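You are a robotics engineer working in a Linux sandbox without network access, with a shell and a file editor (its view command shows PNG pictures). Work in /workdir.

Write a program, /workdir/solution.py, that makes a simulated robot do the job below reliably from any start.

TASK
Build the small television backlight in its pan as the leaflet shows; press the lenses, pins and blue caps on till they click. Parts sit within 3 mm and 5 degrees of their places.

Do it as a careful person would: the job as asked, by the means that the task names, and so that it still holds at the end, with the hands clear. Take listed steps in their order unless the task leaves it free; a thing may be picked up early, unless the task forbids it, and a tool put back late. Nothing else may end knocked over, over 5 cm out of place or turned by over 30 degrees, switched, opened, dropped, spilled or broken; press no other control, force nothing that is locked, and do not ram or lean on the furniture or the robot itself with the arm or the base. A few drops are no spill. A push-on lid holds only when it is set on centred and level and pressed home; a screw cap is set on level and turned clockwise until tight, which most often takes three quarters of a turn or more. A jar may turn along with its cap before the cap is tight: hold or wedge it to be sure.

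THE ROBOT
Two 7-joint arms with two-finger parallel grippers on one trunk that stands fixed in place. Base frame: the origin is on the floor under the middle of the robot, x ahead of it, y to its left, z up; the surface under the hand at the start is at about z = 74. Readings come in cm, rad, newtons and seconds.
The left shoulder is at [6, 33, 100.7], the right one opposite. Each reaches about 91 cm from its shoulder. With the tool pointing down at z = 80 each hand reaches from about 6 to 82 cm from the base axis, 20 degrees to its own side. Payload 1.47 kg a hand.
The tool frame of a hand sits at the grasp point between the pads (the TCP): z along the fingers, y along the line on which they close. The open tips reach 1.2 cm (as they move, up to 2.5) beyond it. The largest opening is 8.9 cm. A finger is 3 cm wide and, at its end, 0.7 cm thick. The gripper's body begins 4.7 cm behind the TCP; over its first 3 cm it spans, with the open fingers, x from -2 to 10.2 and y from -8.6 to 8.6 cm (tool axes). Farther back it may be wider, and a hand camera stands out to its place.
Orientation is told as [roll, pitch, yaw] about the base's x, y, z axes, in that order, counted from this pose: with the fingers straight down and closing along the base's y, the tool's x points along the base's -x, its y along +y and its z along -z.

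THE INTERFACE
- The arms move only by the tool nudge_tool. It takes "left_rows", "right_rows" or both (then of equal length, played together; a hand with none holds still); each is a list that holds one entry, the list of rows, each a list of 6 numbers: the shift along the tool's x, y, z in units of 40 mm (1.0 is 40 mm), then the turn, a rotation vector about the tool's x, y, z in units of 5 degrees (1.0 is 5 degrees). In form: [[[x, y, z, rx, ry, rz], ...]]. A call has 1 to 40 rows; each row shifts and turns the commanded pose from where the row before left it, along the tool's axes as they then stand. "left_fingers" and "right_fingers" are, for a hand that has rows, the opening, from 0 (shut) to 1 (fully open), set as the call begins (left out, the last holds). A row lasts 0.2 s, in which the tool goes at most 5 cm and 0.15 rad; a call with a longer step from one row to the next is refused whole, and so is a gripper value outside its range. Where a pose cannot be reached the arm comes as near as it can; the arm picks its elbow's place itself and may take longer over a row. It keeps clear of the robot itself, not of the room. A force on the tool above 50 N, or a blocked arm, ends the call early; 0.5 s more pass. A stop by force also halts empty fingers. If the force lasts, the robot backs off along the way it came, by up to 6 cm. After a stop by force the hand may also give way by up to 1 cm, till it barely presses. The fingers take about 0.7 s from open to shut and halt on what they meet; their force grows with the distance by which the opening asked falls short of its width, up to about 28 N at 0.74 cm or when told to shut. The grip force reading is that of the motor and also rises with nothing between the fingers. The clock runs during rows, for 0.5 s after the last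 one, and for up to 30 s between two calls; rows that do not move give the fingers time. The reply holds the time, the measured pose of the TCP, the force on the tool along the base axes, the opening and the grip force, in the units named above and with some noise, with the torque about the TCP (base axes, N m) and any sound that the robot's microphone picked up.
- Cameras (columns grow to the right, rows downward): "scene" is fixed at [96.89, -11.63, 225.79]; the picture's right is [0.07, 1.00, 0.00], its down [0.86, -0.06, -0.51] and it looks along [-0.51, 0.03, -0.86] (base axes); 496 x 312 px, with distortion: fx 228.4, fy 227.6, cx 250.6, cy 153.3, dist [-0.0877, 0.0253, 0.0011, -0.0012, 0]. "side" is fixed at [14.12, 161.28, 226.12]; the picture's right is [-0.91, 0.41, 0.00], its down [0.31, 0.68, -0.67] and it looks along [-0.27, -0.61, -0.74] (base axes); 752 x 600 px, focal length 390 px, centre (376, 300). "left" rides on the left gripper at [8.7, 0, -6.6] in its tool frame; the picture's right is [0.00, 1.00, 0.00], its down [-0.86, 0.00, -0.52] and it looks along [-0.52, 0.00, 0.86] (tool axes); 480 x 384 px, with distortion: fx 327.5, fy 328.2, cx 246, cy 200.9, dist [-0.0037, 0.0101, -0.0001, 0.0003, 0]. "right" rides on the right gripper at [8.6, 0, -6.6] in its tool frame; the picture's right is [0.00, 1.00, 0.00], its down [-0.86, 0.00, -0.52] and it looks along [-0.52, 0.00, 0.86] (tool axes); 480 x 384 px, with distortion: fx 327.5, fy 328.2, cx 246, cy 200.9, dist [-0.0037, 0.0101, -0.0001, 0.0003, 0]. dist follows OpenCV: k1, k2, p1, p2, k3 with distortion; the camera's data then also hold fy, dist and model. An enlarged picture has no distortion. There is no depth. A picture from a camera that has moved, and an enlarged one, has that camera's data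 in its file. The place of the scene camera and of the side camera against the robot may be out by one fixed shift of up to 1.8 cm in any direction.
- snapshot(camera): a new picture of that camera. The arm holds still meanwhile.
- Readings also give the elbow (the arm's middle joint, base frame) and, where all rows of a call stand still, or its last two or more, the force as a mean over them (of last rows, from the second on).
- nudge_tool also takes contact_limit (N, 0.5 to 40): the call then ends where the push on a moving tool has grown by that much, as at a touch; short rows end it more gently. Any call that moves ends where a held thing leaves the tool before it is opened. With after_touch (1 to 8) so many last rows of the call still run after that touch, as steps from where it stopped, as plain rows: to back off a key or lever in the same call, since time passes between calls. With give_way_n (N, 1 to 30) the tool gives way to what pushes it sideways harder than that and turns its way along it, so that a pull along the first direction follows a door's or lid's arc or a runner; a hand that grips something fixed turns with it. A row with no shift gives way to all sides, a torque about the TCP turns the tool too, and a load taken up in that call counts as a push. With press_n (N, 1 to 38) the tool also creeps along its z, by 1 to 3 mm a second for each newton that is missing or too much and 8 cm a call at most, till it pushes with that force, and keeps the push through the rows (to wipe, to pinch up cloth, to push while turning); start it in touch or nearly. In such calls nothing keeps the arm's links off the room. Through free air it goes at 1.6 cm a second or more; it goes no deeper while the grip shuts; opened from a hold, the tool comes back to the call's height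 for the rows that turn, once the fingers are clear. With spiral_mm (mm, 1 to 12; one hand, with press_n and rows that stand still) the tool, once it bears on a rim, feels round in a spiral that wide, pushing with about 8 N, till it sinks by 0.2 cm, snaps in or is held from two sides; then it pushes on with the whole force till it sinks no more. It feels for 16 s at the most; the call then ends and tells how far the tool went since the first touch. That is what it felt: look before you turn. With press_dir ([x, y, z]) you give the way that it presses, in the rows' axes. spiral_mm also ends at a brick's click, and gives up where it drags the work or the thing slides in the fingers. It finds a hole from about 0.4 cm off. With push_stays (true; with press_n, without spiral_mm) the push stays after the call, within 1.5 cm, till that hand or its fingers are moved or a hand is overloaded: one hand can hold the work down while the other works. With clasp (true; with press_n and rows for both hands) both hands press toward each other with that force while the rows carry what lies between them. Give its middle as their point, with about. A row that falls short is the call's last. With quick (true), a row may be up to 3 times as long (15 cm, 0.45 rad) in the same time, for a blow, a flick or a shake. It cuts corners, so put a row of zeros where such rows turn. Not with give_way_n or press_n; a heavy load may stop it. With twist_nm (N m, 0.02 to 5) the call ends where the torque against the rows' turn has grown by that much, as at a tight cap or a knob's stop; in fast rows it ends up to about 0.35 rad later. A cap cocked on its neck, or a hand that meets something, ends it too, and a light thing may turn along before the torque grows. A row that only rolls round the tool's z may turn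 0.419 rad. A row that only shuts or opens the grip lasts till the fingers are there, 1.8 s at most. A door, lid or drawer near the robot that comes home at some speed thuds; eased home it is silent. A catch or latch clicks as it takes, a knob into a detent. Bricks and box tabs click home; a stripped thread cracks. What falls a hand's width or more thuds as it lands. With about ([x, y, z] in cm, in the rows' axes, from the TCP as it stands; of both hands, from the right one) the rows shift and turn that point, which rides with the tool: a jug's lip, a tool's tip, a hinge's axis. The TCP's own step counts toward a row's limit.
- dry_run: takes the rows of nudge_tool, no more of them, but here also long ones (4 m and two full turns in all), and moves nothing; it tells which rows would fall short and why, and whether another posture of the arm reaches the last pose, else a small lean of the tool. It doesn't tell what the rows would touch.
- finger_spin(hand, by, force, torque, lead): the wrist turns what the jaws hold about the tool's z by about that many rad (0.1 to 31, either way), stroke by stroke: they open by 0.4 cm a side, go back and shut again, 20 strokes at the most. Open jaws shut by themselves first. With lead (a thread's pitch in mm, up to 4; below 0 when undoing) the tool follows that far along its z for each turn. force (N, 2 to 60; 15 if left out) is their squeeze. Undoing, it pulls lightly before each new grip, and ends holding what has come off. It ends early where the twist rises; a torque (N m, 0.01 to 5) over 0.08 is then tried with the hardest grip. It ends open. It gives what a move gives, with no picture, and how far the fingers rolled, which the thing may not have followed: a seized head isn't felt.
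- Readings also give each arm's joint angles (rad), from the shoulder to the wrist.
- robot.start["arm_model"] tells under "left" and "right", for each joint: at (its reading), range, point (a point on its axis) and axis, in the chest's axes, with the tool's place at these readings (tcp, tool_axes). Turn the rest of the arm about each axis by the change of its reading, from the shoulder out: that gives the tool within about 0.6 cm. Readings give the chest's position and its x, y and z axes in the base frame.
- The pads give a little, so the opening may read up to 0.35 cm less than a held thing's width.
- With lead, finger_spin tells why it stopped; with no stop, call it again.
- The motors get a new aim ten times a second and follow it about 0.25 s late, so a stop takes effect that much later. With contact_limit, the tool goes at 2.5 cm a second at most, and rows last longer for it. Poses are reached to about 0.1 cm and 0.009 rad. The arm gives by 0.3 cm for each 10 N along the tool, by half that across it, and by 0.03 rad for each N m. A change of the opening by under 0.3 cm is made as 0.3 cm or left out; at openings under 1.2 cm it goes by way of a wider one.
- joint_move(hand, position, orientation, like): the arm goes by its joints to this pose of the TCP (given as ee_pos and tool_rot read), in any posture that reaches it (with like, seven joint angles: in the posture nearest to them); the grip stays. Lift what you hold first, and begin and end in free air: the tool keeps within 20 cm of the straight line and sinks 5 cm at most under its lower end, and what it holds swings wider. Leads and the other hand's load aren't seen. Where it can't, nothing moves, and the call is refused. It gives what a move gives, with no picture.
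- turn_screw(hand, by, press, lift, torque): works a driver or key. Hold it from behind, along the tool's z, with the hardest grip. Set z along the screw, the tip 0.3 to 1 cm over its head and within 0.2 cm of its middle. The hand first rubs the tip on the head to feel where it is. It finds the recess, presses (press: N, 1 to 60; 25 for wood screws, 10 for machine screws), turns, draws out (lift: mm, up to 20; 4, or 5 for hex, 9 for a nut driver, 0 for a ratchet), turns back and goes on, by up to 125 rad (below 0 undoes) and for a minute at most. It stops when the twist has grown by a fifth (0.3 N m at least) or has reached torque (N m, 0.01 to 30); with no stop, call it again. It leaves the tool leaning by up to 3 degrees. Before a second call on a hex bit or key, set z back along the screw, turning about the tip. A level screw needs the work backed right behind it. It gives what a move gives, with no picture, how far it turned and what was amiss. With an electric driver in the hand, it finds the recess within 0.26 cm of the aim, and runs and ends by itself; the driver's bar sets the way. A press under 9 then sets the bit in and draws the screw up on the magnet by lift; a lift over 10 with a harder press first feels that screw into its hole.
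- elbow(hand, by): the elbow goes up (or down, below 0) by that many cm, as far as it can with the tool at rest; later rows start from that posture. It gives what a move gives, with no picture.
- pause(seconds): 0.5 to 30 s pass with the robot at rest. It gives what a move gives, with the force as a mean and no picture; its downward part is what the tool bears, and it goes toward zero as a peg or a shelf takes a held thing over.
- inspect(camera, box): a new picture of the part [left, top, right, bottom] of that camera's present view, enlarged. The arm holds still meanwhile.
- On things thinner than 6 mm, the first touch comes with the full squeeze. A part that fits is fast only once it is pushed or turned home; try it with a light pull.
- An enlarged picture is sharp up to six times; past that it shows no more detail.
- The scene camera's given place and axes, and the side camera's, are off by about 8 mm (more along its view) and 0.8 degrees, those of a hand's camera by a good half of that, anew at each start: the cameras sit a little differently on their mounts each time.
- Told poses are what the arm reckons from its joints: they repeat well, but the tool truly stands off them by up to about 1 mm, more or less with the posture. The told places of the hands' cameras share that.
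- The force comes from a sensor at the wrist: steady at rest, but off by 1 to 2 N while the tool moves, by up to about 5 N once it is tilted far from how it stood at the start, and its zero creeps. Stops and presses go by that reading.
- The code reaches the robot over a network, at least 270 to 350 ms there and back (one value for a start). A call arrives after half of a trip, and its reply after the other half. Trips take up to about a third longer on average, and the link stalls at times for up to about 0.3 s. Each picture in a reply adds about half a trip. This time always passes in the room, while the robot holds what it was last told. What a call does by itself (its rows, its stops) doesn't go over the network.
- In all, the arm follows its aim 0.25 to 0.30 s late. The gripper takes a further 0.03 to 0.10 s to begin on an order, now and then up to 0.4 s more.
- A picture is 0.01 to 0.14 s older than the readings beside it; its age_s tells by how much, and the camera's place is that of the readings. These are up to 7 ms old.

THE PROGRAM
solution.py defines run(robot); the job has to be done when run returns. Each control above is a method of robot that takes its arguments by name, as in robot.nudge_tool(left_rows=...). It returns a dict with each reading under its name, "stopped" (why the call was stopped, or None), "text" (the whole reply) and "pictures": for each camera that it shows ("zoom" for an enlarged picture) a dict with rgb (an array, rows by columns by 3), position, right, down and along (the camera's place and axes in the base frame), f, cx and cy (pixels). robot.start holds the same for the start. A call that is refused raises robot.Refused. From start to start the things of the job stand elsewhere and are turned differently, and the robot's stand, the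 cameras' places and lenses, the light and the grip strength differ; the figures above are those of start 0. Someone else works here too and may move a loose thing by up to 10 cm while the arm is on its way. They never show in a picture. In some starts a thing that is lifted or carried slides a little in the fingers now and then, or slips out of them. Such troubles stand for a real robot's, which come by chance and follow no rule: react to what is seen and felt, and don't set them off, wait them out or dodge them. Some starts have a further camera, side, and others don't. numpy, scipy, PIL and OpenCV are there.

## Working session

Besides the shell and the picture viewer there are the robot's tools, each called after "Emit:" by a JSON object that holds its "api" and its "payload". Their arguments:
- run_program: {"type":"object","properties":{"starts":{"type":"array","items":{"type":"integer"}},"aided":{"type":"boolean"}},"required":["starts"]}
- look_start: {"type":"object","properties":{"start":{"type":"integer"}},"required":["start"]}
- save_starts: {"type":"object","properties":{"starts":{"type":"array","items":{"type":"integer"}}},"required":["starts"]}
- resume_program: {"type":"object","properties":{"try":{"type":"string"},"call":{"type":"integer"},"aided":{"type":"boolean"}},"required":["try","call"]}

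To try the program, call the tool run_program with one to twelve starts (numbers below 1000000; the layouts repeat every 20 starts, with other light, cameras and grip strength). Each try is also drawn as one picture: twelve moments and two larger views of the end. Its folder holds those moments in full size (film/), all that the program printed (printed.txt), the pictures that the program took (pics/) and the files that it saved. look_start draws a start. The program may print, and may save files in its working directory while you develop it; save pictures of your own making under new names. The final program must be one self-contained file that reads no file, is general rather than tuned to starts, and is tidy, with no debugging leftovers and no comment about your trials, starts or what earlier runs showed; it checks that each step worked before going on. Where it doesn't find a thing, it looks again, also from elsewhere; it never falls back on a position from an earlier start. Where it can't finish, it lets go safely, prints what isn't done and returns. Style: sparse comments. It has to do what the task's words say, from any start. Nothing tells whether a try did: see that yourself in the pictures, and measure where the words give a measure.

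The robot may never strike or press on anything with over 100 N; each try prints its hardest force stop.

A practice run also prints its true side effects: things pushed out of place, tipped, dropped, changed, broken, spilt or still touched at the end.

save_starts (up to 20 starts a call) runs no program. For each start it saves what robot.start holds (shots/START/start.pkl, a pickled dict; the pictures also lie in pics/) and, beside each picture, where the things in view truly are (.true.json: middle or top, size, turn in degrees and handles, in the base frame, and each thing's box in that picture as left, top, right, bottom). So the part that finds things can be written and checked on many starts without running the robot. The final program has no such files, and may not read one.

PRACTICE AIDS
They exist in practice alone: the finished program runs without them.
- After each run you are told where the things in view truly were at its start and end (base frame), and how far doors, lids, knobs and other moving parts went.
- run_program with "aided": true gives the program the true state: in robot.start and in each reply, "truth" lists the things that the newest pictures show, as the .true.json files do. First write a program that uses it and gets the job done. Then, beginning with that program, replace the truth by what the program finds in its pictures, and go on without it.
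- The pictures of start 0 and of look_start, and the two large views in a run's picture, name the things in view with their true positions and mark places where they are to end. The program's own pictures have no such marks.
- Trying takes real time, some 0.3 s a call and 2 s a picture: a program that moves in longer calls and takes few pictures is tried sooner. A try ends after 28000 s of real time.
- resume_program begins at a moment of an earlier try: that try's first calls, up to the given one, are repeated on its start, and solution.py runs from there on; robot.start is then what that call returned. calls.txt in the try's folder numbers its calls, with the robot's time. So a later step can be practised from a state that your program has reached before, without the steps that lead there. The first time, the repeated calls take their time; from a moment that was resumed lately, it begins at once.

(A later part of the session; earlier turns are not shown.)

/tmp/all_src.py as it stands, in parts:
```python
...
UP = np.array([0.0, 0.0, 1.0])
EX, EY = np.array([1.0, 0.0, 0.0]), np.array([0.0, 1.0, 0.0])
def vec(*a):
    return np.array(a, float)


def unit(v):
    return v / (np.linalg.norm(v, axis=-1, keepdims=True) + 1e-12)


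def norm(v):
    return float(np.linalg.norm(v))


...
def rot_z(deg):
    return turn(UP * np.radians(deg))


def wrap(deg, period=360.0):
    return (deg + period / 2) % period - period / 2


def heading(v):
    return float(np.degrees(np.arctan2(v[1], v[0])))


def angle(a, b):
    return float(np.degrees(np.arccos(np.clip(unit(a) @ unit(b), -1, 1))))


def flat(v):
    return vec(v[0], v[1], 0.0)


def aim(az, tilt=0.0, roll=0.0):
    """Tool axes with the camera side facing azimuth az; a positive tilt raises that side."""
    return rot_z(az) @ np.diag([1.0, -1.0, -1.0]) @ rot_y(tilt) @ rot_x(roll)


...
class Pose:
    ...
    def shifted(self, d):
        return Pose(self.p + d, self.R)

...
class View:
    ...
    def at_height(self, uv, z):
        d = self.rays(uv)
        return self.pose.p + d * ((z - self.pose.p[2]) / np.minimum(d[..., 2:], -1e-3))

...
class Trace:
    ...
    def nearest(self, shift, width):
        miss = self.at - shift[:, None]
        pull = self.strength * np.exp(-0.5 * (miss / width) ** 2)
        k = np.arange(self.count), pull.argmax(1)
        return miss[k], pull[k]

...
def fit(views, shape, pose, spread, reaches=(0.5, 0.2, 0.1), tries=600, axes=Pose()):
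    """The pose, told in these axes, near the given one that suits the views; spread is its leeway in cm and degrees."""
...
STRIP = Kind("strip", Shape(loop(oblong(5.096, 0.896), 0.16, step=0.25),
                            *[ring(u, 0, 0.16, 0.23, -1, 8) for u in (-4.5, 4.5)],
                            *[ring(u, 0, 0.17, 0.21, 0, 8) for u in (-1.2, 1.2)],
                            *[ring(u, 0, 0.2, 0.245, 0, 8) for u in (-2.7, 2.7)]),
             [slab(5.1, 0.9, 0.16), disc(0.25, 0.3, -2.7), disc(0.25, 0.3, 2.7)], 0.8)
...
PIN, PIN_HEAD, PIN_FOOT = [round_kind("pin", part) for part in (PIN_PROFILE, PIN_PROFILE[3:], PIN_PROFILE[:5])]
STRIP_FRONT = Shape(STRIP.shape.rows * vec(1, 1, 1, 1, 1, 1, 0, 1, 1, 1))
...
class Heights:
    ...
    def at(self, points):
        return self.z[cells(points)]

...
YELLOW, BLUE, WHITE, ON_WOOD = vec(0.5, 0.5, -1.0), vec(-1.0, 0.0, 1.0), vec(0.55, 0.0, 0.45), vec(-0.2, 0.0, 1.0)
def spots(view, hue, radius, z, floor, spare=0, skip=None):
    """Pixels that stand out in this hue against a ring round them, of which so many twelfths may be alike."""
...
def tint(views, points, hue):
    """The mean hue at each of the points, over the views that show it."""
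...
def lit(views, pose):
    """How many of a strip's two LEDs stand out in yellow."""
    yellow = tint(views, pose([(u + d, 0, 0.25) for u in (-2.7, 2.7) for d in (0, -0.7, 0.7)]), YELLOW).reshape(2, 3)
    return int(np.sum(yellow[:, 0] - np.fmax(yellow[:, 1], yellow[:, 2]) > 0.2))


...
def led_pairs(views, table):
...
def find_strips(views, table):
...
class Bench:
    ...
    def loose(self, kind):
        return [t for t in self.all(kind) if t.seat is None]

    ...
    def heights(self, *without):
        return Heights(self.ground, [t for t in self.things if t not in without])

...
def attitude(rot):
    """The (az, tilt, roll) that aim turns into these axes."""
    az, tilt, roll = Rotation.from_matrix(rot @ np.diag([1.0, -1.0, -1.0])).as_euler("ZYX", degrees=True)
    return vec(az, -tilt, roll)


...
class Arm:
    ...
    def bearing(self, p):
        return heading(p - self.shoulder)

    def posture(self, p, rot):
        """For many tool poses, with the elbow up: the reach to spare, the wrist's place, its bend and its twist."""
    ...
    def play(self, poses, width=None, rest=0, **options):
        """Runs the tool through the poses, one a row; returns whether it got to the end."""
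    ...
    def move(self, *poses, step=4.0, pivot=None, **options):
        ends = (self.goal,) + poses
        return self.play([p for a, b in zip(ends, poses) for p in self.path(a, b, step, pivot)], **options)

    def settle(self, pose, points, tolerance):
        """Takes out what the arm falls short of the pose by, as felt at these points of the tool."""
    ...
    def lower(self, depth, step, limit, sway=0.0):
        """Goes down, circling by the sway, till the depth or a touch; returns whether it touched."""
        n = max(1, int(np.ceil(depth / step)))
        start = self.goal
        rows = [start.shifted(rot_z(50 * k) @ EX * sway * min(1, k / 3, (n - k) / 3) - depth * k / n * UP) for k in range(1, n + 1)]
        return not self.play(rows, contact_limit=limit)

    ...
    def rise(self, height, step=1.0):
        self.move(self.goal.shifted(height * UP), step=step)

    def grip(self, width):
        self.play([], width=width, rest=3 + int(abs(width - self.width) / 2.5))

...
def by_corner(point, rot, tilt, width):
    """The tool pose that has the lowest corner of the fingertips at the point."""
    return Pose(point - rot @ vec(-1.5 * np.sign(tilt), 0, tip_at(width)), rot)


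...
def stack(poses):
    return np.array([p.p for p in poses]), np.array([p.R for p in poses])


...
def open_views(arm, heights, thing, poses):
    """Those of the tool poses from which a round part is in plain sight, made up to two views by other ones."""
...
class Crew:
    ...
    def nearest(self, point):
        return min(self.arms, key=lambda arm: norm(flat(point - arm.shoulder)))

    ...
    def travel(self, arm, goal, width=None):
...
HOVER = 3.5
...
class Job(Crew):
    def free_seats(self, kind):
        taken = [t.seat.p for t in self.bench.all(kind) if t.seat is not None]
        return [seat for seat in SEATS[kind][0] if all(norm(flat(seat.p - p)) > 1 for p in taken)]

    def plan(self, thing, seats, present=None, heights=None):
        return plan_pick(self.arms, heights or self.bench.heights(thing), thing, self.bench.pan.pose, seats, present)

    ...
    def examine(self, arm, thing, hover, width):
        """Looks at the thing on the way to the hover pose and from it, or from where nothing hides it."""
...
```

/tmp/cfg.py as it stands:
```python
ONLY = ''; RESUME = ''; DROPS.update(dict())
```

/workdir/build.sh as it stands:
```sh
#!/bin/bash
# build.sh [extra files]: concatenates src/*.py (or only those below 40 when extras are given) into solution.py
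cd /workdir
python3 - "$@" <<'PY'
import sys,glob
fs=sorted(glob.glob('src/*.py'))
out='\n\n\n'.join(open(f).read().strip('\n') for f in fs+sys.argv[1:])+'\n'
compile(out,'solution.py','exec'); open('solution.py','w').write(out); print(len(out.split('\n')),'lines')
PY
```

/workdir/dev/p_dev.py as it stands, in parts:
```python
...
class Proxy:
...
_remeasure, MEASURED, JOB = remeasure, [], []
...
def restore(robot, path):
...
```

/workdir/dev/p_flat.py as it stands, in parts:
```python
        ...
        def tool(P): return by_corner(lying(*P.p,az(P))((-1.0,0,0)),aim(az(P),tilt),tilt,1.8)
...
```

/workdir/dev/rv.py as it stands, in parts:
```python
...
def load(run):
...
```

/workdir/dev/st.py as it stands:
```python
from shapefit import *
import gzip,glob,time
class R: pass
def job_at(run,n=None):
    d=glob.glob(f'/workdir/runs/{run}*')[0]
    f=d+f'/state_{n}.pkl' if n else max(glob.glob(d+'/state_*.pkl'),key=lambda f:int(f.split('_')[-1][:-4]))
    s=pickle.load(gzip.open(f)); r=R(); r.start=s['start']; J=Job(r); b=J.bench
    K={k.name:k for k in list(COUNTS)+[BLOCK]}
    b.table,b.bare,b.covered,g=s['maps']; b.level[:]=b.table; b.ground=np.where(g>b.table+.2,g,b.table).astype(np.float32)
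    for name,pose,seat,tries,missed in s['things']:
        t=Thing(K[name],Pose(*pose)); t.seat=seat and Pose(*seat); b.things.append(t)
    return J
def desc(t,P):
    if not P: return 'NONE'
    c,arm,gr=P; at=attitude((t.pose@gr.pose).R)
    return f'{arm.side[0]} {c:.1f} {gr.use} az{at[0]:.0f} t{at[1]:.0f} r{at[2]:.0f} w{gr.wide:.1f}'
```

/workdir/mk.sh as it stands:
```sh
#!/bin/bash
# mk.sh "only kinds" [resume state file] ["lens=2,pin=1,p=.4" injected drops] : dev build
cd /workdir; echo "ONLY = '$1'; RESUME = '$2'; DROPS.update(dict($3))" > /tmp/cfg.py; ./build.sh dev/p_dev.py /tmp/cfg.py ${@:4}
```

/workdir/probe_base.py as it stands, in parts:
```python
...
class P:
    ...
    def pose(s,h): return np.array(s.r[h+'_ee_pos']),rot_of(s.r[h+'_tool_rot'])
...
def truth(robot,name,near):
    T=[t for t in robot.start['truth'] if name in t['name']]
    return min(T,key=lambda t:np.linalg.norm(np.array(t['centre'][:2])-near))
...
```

View /workdir/out/m.png

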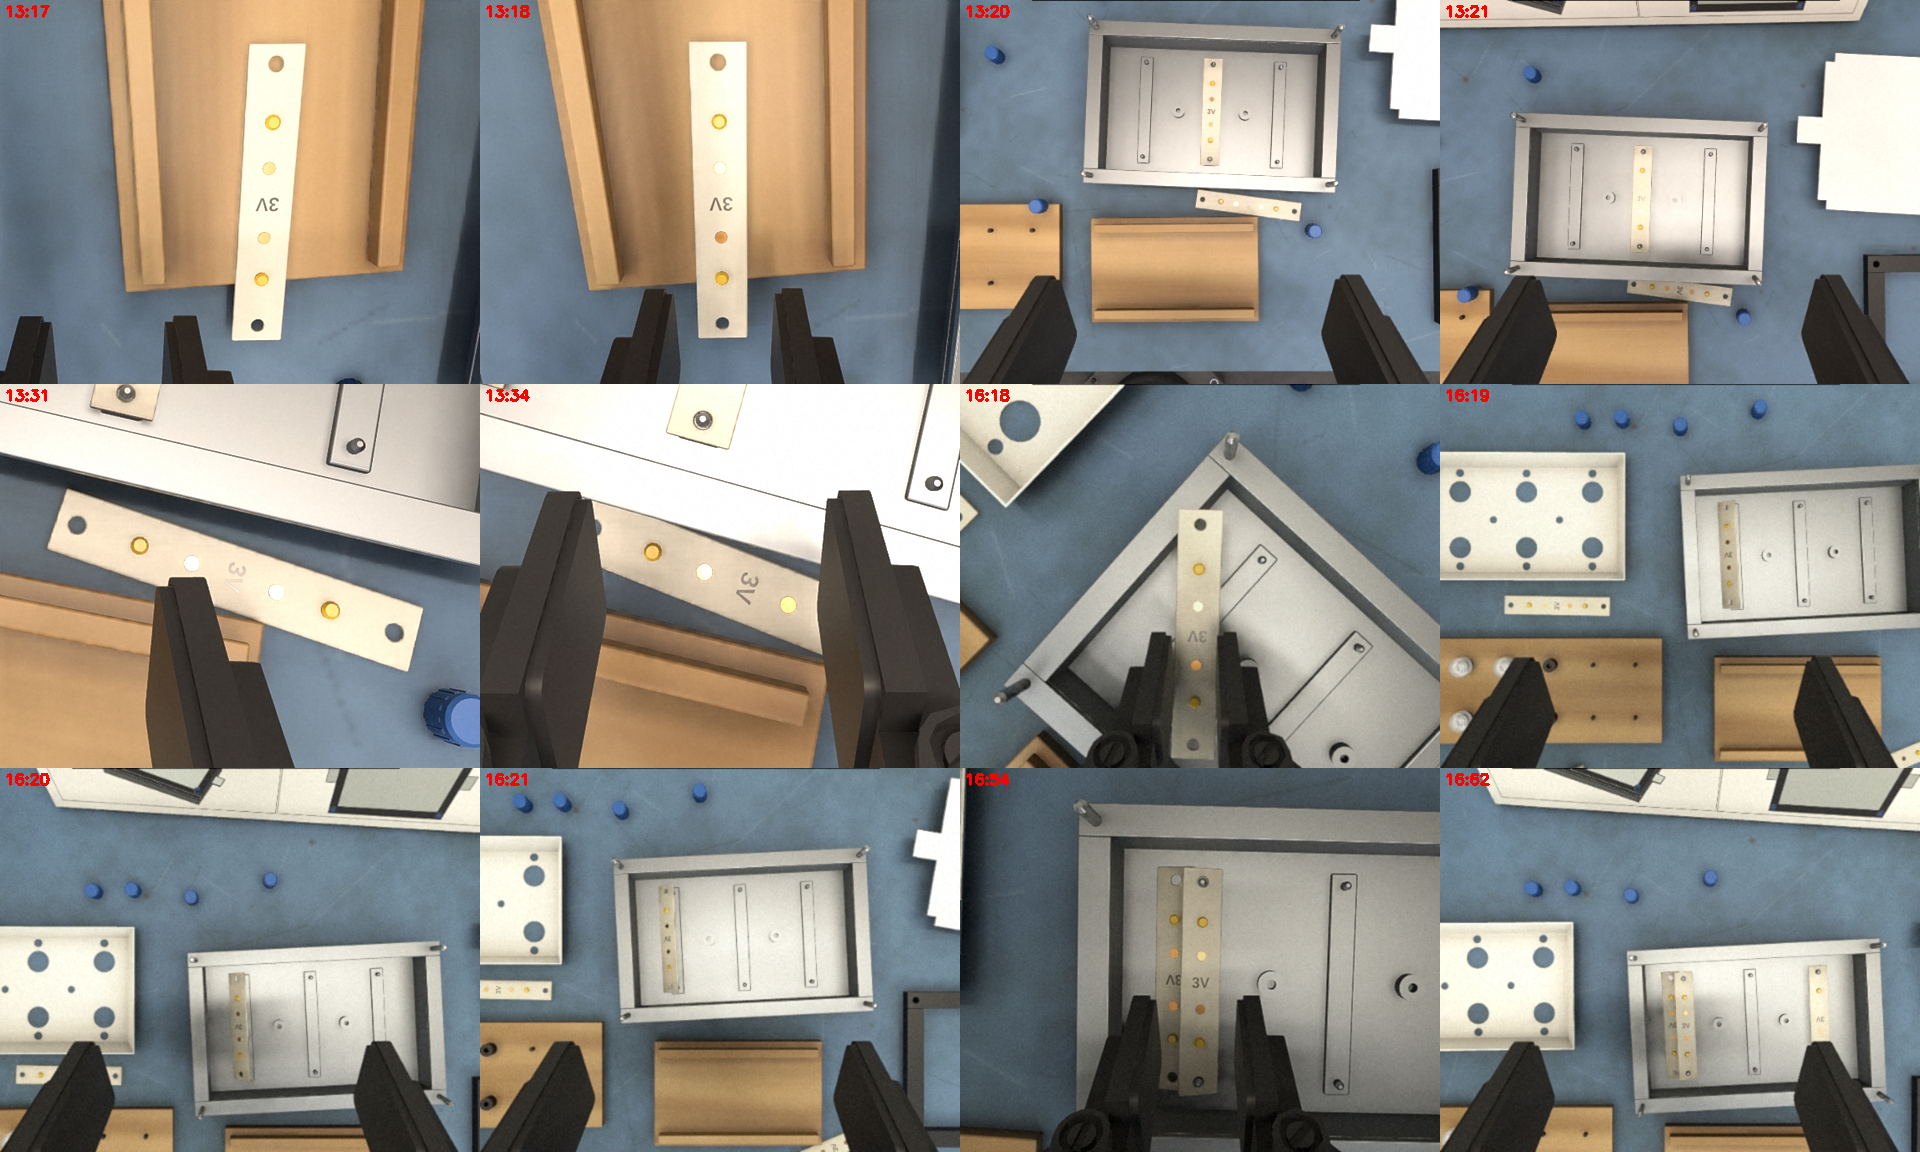

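```bash
cd /workdir/dev && cat > t_x.py <<'EOF'
from t_round import *
from st import job_at,desc
J=job_at('032_start124',352); b=J.bench
t=b.loose(PIN)[0]; print(t.middle,angle(t.pose.axis,UP),heading(t.pose.axis))
P=J.plan(t,J.free_seats(PIN)); print(desc(t,P))
if P:
    arm=P[1]; tool=t.pose@P[2].pose
else:
    arm=J.nearest(t.middle); tool=by_corner(t.middle + 2 * UP, aim(arm.bearing(t.middle), 42), 42, 4.)
hover=tool.shifted(HOVER*UP)
aside = unit(flat(hover.R[:, 1])) * np.sign(hover.R[:, 1] @ (arm.shoulder - hover.p))
back = 0.12 * max(attitude(hover.R)[1] - 20, 0) * unit(flat(hover.R[:, 0]))
poses=[hover.shifted(5.5 * aside + 2 * UP - back),hover]
for p in [tool]+poses+open_views(arm,b.heights(t),t,poses): print(p.p.round(1),attitude(p.R).round(),arm.posture(*stack([p]))[0])
print('----')
J=job_at('032_start116',133); b=J.bench; V=load('032_start116'); T=vec(69,-8.8,74.7)
views=[V[k] for k in (19,20,21)]
for v in views:
    S=spots(v,YELLOW,.55,75.,.05,1)
    print([(round(s,2),v.at_height(uv,74.8).round(1)) for uv,s in S if norm(flat(v.at_height(uv,74.8)-T))<5.5])
g=Pose(T-.08*UP,rot_z(3))
for sh in (STRIP.shape,STRIP_FRONT):
    f=fit(views,sh,g,(.3,.3,.4,10,10,3),(.7,.35,.2,.12)); print(f.score,f.p,angle(f.axis,UP),lit(views,f),tint(views, f([(u + d, 0, 0.25) for u in (-2.7, 2.7) for d in (0, -0.7, 0.7)]), YELLOW))
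print([(p.p.round(1),round(p.score,2)) for p in led_pairs(views,74.)])
print([(p.p.round(1),round(p.score,2),p.lit) for p in find_strips(views,74.)])
EOF
OMP_NUM_THREADS=1 python3 t_x.py; cat p_flat.py | head -60; ls ../runs/032_start113/*.pkl | tr '\n' ' '
```

```text
[ 87.238 -75.649  74.908] 40.717084792607835 28.827354613885223
NONE
[ 86.8 -75.4  79.7] [-28.  42.   0.] [-4.613]
[ 87.  -69.3  85.2] [-28.  42.   0.] [-1.776]
[ 86.8 -75.4  83.2] [-28.  42.   0.] [-4.311]
[ 87.  -69.3  85.2] [-28.  42.   0.] [-1.776]
[ 86.8 -75.4  83.2] [-28.  42.   0.] [-4.311]
----
[(0.56, array([71.9, -9.1, 74.8])), (0.53, array([66.5, -9.4, 74.8])), (0.24, array([70.4, -9.2, 74.8])), (0.23, array([68. , -9.3, 74.8]))]
[(0.54, array([71.8, -9.1, 74.8])), (0.47, array([66.4, -9.3, 74.8])), (0.22, array([67.9, -9.3, 74.8])), (0.17, array([70.3, -9.2, 74.8]))]
[(0.48, array([71.9, -9. , 74.8])), (0.44, array([66.4, -9.2, 74.8])), (0.17, array([70.3, -9. , 74.8])), (0.17, array([68. , -9.2, 74.8]))]
0.38696284499829653 [69.155 -9.475 74.868] 24.298207605262014 0 [0.233 0.192 0.194 0.256 0.18  0.188]
0.5221232817702508 [69.156 -9.418 74.653] 7.783689390608608 2 [0.496 0.188 0.19  0.545 0.183 0.185]
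[(array([69.2, -9.2, 75. ]), 0.53), (array([64.3,  7. , 75. ]), 0.38), (array([61.6,  5.6, 75. ]), 0.16), (array([61.7,  7.5, 75. ]), 0.16), (array([61.7,  6.4, 75. ]), 0.16), (array([56.6,  7.2, 75. ]), 0.15)]
[(array([64.3,  7.2, 74.2]), 0.93, 2)]
np.set_printoptions(precision=2, suppress=True, linewidth=200)
def run(robot):
    job=Job(robot)
    for a in job.arms:
        a.unwind(Pose((52,50*a.sign,96),aim(0,15))); print(a.side,a.joints)
    def strips(T):
        T=T["things"] if isinstance(T,dict) else T
        return [t for t in T if "light strip" in t["name"] and t["centre"][2]<74.3]
    t=max(strips(robot.start["truth"]),key=lambda t:t["centre"][0]); home=lying(*t["centre"][:2],74,t["yaw"]+90)
    arm=job.nearest(home.p); P=home
    az=lambda P: arm.bearing(P.p)+wrap(P.yaw-arm.bearing(P.p),180)
    trials=[(tilt,pre,mode) for mode in ("direct","two","soft") for pre in (0.0,0.3) for tilt in (15,25,35,45)]
    rng=np.random.default_rng(int(t["centre"][0]*10)); res={}
    for k in rng.permutation(len(trials)):
        tilt,pre,mode=trials[k]
        def tool(P): return by_corner(lying(*P.p,az(P))((-1.0,0,0)),aim(az(P),tilt),tilt,1.8)
        arm.move(tool(P).shifted(4*UP),width=2.7)
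        s=strips(robot.snapshot(camera=arm.side)["truth"])
        if not s: print("lost"); break
        t=min(s,key=lambda t:norm(vec(*t["centre"])-P.p)); P=lying(*t["centre"][:2],74,t["yaw"]+90); T=tool(P)
        arm.move(T.shifted(.6*UP),step=1.2); arm.settle(T.shifted(.6*UP),vec(0,0,2.5)[None],.12)
        arm.lower(.9,.09,2.0); h=arm.at.p[2]-T.p[2]
        if pre: arm.play([arm.goal.shifted(-pre*(UP+.36*unit(flat(P.p-arm.shoulder))))])
        f=arm.force; roll=attitude(arm.at.R)[2]
        if mode=="two": arm.grip(1.7)
        arm.grip(1.35 if mode=="soft" else 0); w=arm.width; g=arm.reply[arm.side+"_grasp_force"]
        up=arm.goal.shifted(3*UP); arm.move(up,step=.7); arm.move(up.shifted(4*EY),up,step=3)
        ok=arm.width>1.6
        print(tilt,pre,mode,"h %.2f roll %.2f"%(h,roll),f,"w %.2f g %.1f -> %.2f"%(w,g,arm.width),"OK" if ok else "FAIL")
        if ok:
            arm.move(tool(home).shifted(3*UP),tool(home).shifted(.3*UP),step=1.5); P=home
        arm.grip(2.7); arm.move(arm.goal.shifted(3*UP),step=1.5)
    print(" "*2600)
../runs/032_start113/cams.pkl ../runs/032_start113/measured.pkl ../runs/032_start113/state_108.pkl ../runs/032_start113/state_112.pkl ../runs/032_start113/state_116.pkl ../runs/032_start113/state_120.pkl ../runs/032_start113/state_124.pkl ../runs/032_start113/state_128.pkl ../runs/032_start113/state_132.pkl ../runs/032_start113/state_136.pkl ../runs/032_start113/state_140.pkl ../runs/032_start113/state_23.pkl ../runs/032_start113/state_43.pkl ../runs/032_start113/state_62.pkl ../runs/032_start113/state_66.pkl ../runs/032_start113/state_90.pkl ../runs/032_start113/state_94.pkl 
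```

```bash
cd /workdir && cat > dev/p_led.py <<'EOF'
def run(robot):
    robot = Proxy(robot)
    job = restore(robot, RESUME); JOB.append(job)
    t = min(job.bench.loose(STRIP), key=lambda t: t.pose.p[2]); arm = job.nearest(t.middle)
    def true():
        robot.snapshot(camera=arm.side)
        T = robot.truth["things"] if isinstance(robot.truth, dict) else robot.truth
        return min([s for s in T if "light strip" in s["name"]], key=lambda s: norm(vec(*s["centre"]) - t.middle), default=None)
    trials = [(0, 0, .2, 0), (10, .25, .2, 0), (20, .2, .2, 0), (20, .2, 9, 0), (10, .25, 9, 0), (0, 0, 9, 0), (32, .15, .2, 0), (20, .2, .2, .15), (20, .2, 9, .2), (-15, .2, .3, .1)]
    for tilt, d, squeeze, pre in trials:
        def tool():
            az = arm.bearing(t.pose.p) + wrap(t.pose.yaw + 90 - arm.bearing(t.pose.p), 180)
            rot = aim(az, tilt)
            return by_corner(t.pose((0, 0, 0.16)) - np.sign(tilt) * d * (rot_z(az) @ EX), rot, tilt, 5.9)
        t.views = []
        try:
            job.examine(arm, t, tool().shifted(HOVER * UP), 6.6)
        except Setback as e:
            print(e); break
        T, tips = tool(), vec(0, 0, 2.2)
        job.travel(arm, T.shifted(2 * UP), 6.6)
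        arm.lower(1.3, 0.5, 4.0)
        arm.settle(T.shifted(0.7 * UP), tips[None], 0.08)
        touched = arm.lower(1.0, 0.06, 1.5); h = arm.at.p - T.p
        if pre: arm.play([arm.goal.shifted(pre * arm.down)])
        f = arm.force
        arm.grip(max(0, 5.89 - squeeze) if squeeze < 1 else 5.0); w = arm.width; g = arm.reply[arm.side + "_grasp_force"]
        up = arm.goal.shifted(1.5 * UP); arm.move(up, step=0.4); s1 = true()
        arm.move(up.shifted(2 * UP), up.shifted(2 * UP - 3 * EY), up, step=2); s2 = true()
        print("TRIAL", tilt, d, squeeze, pre, touched, h, f, "w %.2f g %.1f -> %.2f" % (w, g, arm.width), s1 and (s1["centre"], s1.get("tilt")), s2 and (s2["centre"], s2.get("tilt")))
        arm.lower(1.3, 0.3, 3.0); arm.grip(6.8); arm.rise(3)
    print(" " * 2600)
EOF
./mk.sh "" /workdir/runs/032_start113/state_43.pkl "" dev/p_led.py
```

```text
2660 lines
```

Emit:
{"api": "resume_program", "payload": {"try": "032_start113", "call": 43, "aided": true}}

```text
start 113: the program ran to its end; ended at 358 s after 159 calls; force stops 0; side effects: none; picture: runs/033_start113/film.png
truly, at the start (base frame, cm): small backlight pan middle [74.8, -17.7, 76.3], turned -93.0 degrees; short light strip middle [52.2, 12.9, 74.2], turned -179.0 degrees; short light strip middle [59.8, -19.1, 75.0], turned 176.0 degrees; short light strip middle [63.9, -40.0, 75.1], turned -132.0 degrees; small white reflector middle [78.8, 17.4, 74.9], turned -91.0 degrees; small diffuser middle [80.2, -45.4, 76.1], turned -94.0 degrees; black panel frame middle [61.9, -50.5, 74.4], turned 90.0 degrees; round lens middle [58.6, 19.5, 75.8], turned -90.0 degrees; round lens middle [58.6, 15.5, 75.8], turned -90.0 degrees; round lens middle [58.6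, 11.5, 75.8], turned -90.0 degrees; round lens middle [63.6, 19.5, 75.8], turned -90.0 degrees; round lens middle [63.6, 15.5, 75.8], turned -90.0 degrees; round lens middle [63.6, 11.5, 75.8], turned -90.0 degrees; support pin middle [72.3, 22.2, 74.5], turned 33.0 degrees; support pin middle [69.3, 15.4, 74.5], turned 110.0 degrees; blue push cap middle [63.4, -27.3, 74.6], turned -155.0 degrees
truly, at the end (base frame, cm): small backlight pan middle [74.8, -17.7, 76.3], turned -93.0 degrees; short light strip middle [53.1, 12.2, 74.2], turned -179.0 degrees; short light strip middle [59.8, -19.1, 75.0], turned 176.0 degrees; short light strip middle [74.8, -17.6, 74.9], turned -92.0 degrees; small white reflector middle [78.8, 17.4, 74.9], turned -91.0 degrees; small diffuser middle [80.2, -45.4, 76.1], turned -94.0 degrees; black panel frame middle [61.9, -50.5, 74.4], turned 90.0 degrees; round lens middle [58.6, 19.5, 75.8], turned -90.0 degrees; round lens middle [58.6, 15.5, 75.8], turned -90.0 degrees; round lens middle [58.6, 11.5, 75.8], turned -90.0 degrees; peg board middle [61.1, 9.5, 74.8], turned -90.0 degrees; silver tuner middle [61.6, -68.1, 74.8], turned -90.0 degrees; black loudspeaker middle [70.6, -67.5, 74.9], turned -92.0 degrees; strip rest middle [59.8, -14.0, 74.8], turned -90.0 degrees; orange lens pack middle [79.6, -67.5, 75.0], turned -95.0 degrees; white spares box inner wall middle [72.1, -78.7, 74.1], turned to 0.0 degrees (shut 90.0, open 0.0)
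truly, parts that move: white spares box inner wall turns from 90 (shut) to 0 (open) degrees: 0 at the start, 0 to 0 on the way, 0 at the end
```

```bash
cd /workdir && grep TRIAL runs/033_start113/printed.txt; echo; cat dev/p_led.py
```

```text
TRIAL 0 0 0.2 0 True [ 0.02  0.01 -0.15] [-0.5  0.1  0.8] w 5.76 g 0.9 -> 5.69 ([52.2, 12.9, 74.2], 0) ([52.2, 12.9, 74.2], 0)
TRIAL 10 0.25 0.2 0 True [-0.    0.   -0.15] [-0.3 -0.3  1.1] w 5.69 g 3.3 -> 5.51 ([52.3, 12.8, 74.2], 0) ([52.3, 12.8, 74.2], 0)
TRIAL 20 0.2 0.2 0 True [0.07 0.01 0.  ] [-0.5 -1.2  4.8] w 5.72 g 1.9 -> 5.65 ([52.4, 12.9, 74.2], 0) ([52.4, 12.9, 74.2], 0)
TRIAL 20 0.2 9 0 True [ 0.04 -0.1  -0.17] [-0.1 -1.1  1.4] w 4.97 g 1.9 -> 4.82 ([52.6, 12.8, 74.2], 0) ([52.6, 12.8, 74.2], 0)
TRIAL 10 0.25 9 0 True [-0.06 -0.08 -0.14] [-0.5 -0.8  2.3] w 5.00 g 3.2 -> 4.90 ([52.8, 12.6, 74.2], 0) ([52.8, 12.6, 74.2], 0)
TRIAL 0 0 9 0 True [-0.03  0.03 -0.14] [-0.4  0.7  1.7] w 5.08 g 1.8 -> 5.00 ([52.8, 12.6, 74.2], 0) ([52.8, 12.6, 74.2], 0)
TRIAL 32 0.15 0.2 0 True [ 0.01  0.03 -0.11] [-0.2 -2.   1.7] w 5.69 g 3.0 -> 5.51 ([52.9, 12.5, 74.2], 0) ([52.9, 12.5, 74.2], 0)
TRIAL 20 0.2 0.2 0.15 True [ 0.05 -0.04 -0.12] [-0.9 -1.7  4.5] w 5.72 g 2.5 -> 5.62 ([53.0, 12.6, 74.2], 0) ([53.0, 12.6, 74.2], 0)
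TRIAL 20 0.2 9 0.2 True [ 0.02  0.02 -0.14] [ 0.8 -1.1  4. ] w 5.00 g 0.1 -> 5.04 ([53.2, 12.3, 74.2], 0) ([53.2, 12.3, 74.2], 0)
TRIAL -15 0.2 0.3 0.1 True [ 0.02 -0.05 -0.2 ] [-0.6  1.4  3. ] w 5.51 g 2.7 -> 5.72 ([53.1, 12.3, 74.2], 0) ([53.1, 12.3, 74.2], 0)

def run(robot):
    robot = Proxy(robot)
    job = restore(robot, RESUME); JOB.append(job)
    t = min(job.bench.loose(STRIP), key=lambda t: t.pose.p[2]); arm = job.nearest(t.middle)
    def true():
        robot.snapshot(camera=arm.side)
        T = robot.truth["things"] if isinstance(robot.truth, dict) else robot.truth
        return min([s for s in T if "light strip" in s["name"]], key=lambda s: norm(vec(*s["centre"]) - t.middle), default=None)
    trials = [(0, 0, .2, 0), (10, .25, .2, 0), (20, .2, .2, 0), (20, .2, 9, 0), (10, .25, 9, 0), (0, 0, 9, 0), (32, .15, .2, 0), (20, .2, .2, .15), (20, .2, 9, .2), (-15, .2, .3, .1)]
    for tilt, d, squeeze, pre in trials:
        def tool():
            az = arm.bearing(t.pose.p) + wrap(t.pose.yaw + 90 - arm.bearing(t.pose.p), 180)
            rot = aim(az, tilt)
            return by_corner(t.pose((0, 0, 0.16)) - np.sign(tilt) * d * (rot_z(az) @ EX), rot, tilt, 5.9)
        t.views = []
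        try:
            job.examine(arm, t, tool().shifted(HOVER * UP), 6.6)
        except Setback as e:
            print(e); break
        T, tips = tool(), vec(0, 0, 2.2)
        job.travel(arm, T.shifted(2 * UP), 6.6)
        arm.lower(1.3, 0.5, 4.0)
        arm.settle(T.shifted(0.7 * UP), tips[None], 0.08)
        touched = arm.lower(1.0, 0.06, 1.5); h = arm.at.p - T.p
        if pre: arm.play([arm.goal.shifted(pre * arm.down)])
        f = arm.force
        arm.grip(max(0, 5.89 - squeeze) if squeeze < 1 else 5.0); w = arm.width; g = arm.reply[arm.side + "_grasp_force"]
        up = arm.goal.shifted(1.5 * UP); arm.move(up, step=0.4); s1 = true()
        arm.move(up.shifted(2 * UP), up.shifted(2 * UP - 3 * EY), up, step=2); s2 = true()
        print("TRIAL", tilt, d, squeeze, pre, touched, h, f, "w %.2f g %.1f -> %.2f" % (w, g, arm.width), s1 and (s1["centre"], s1.get("tilt")), s2 and (s2["centre"], s2.get("tilt")))
        arm.lower(1.3, 0.3, 3.0); arm.grip(6.8); arm.rise(3)
    print(" " * 2600)
```

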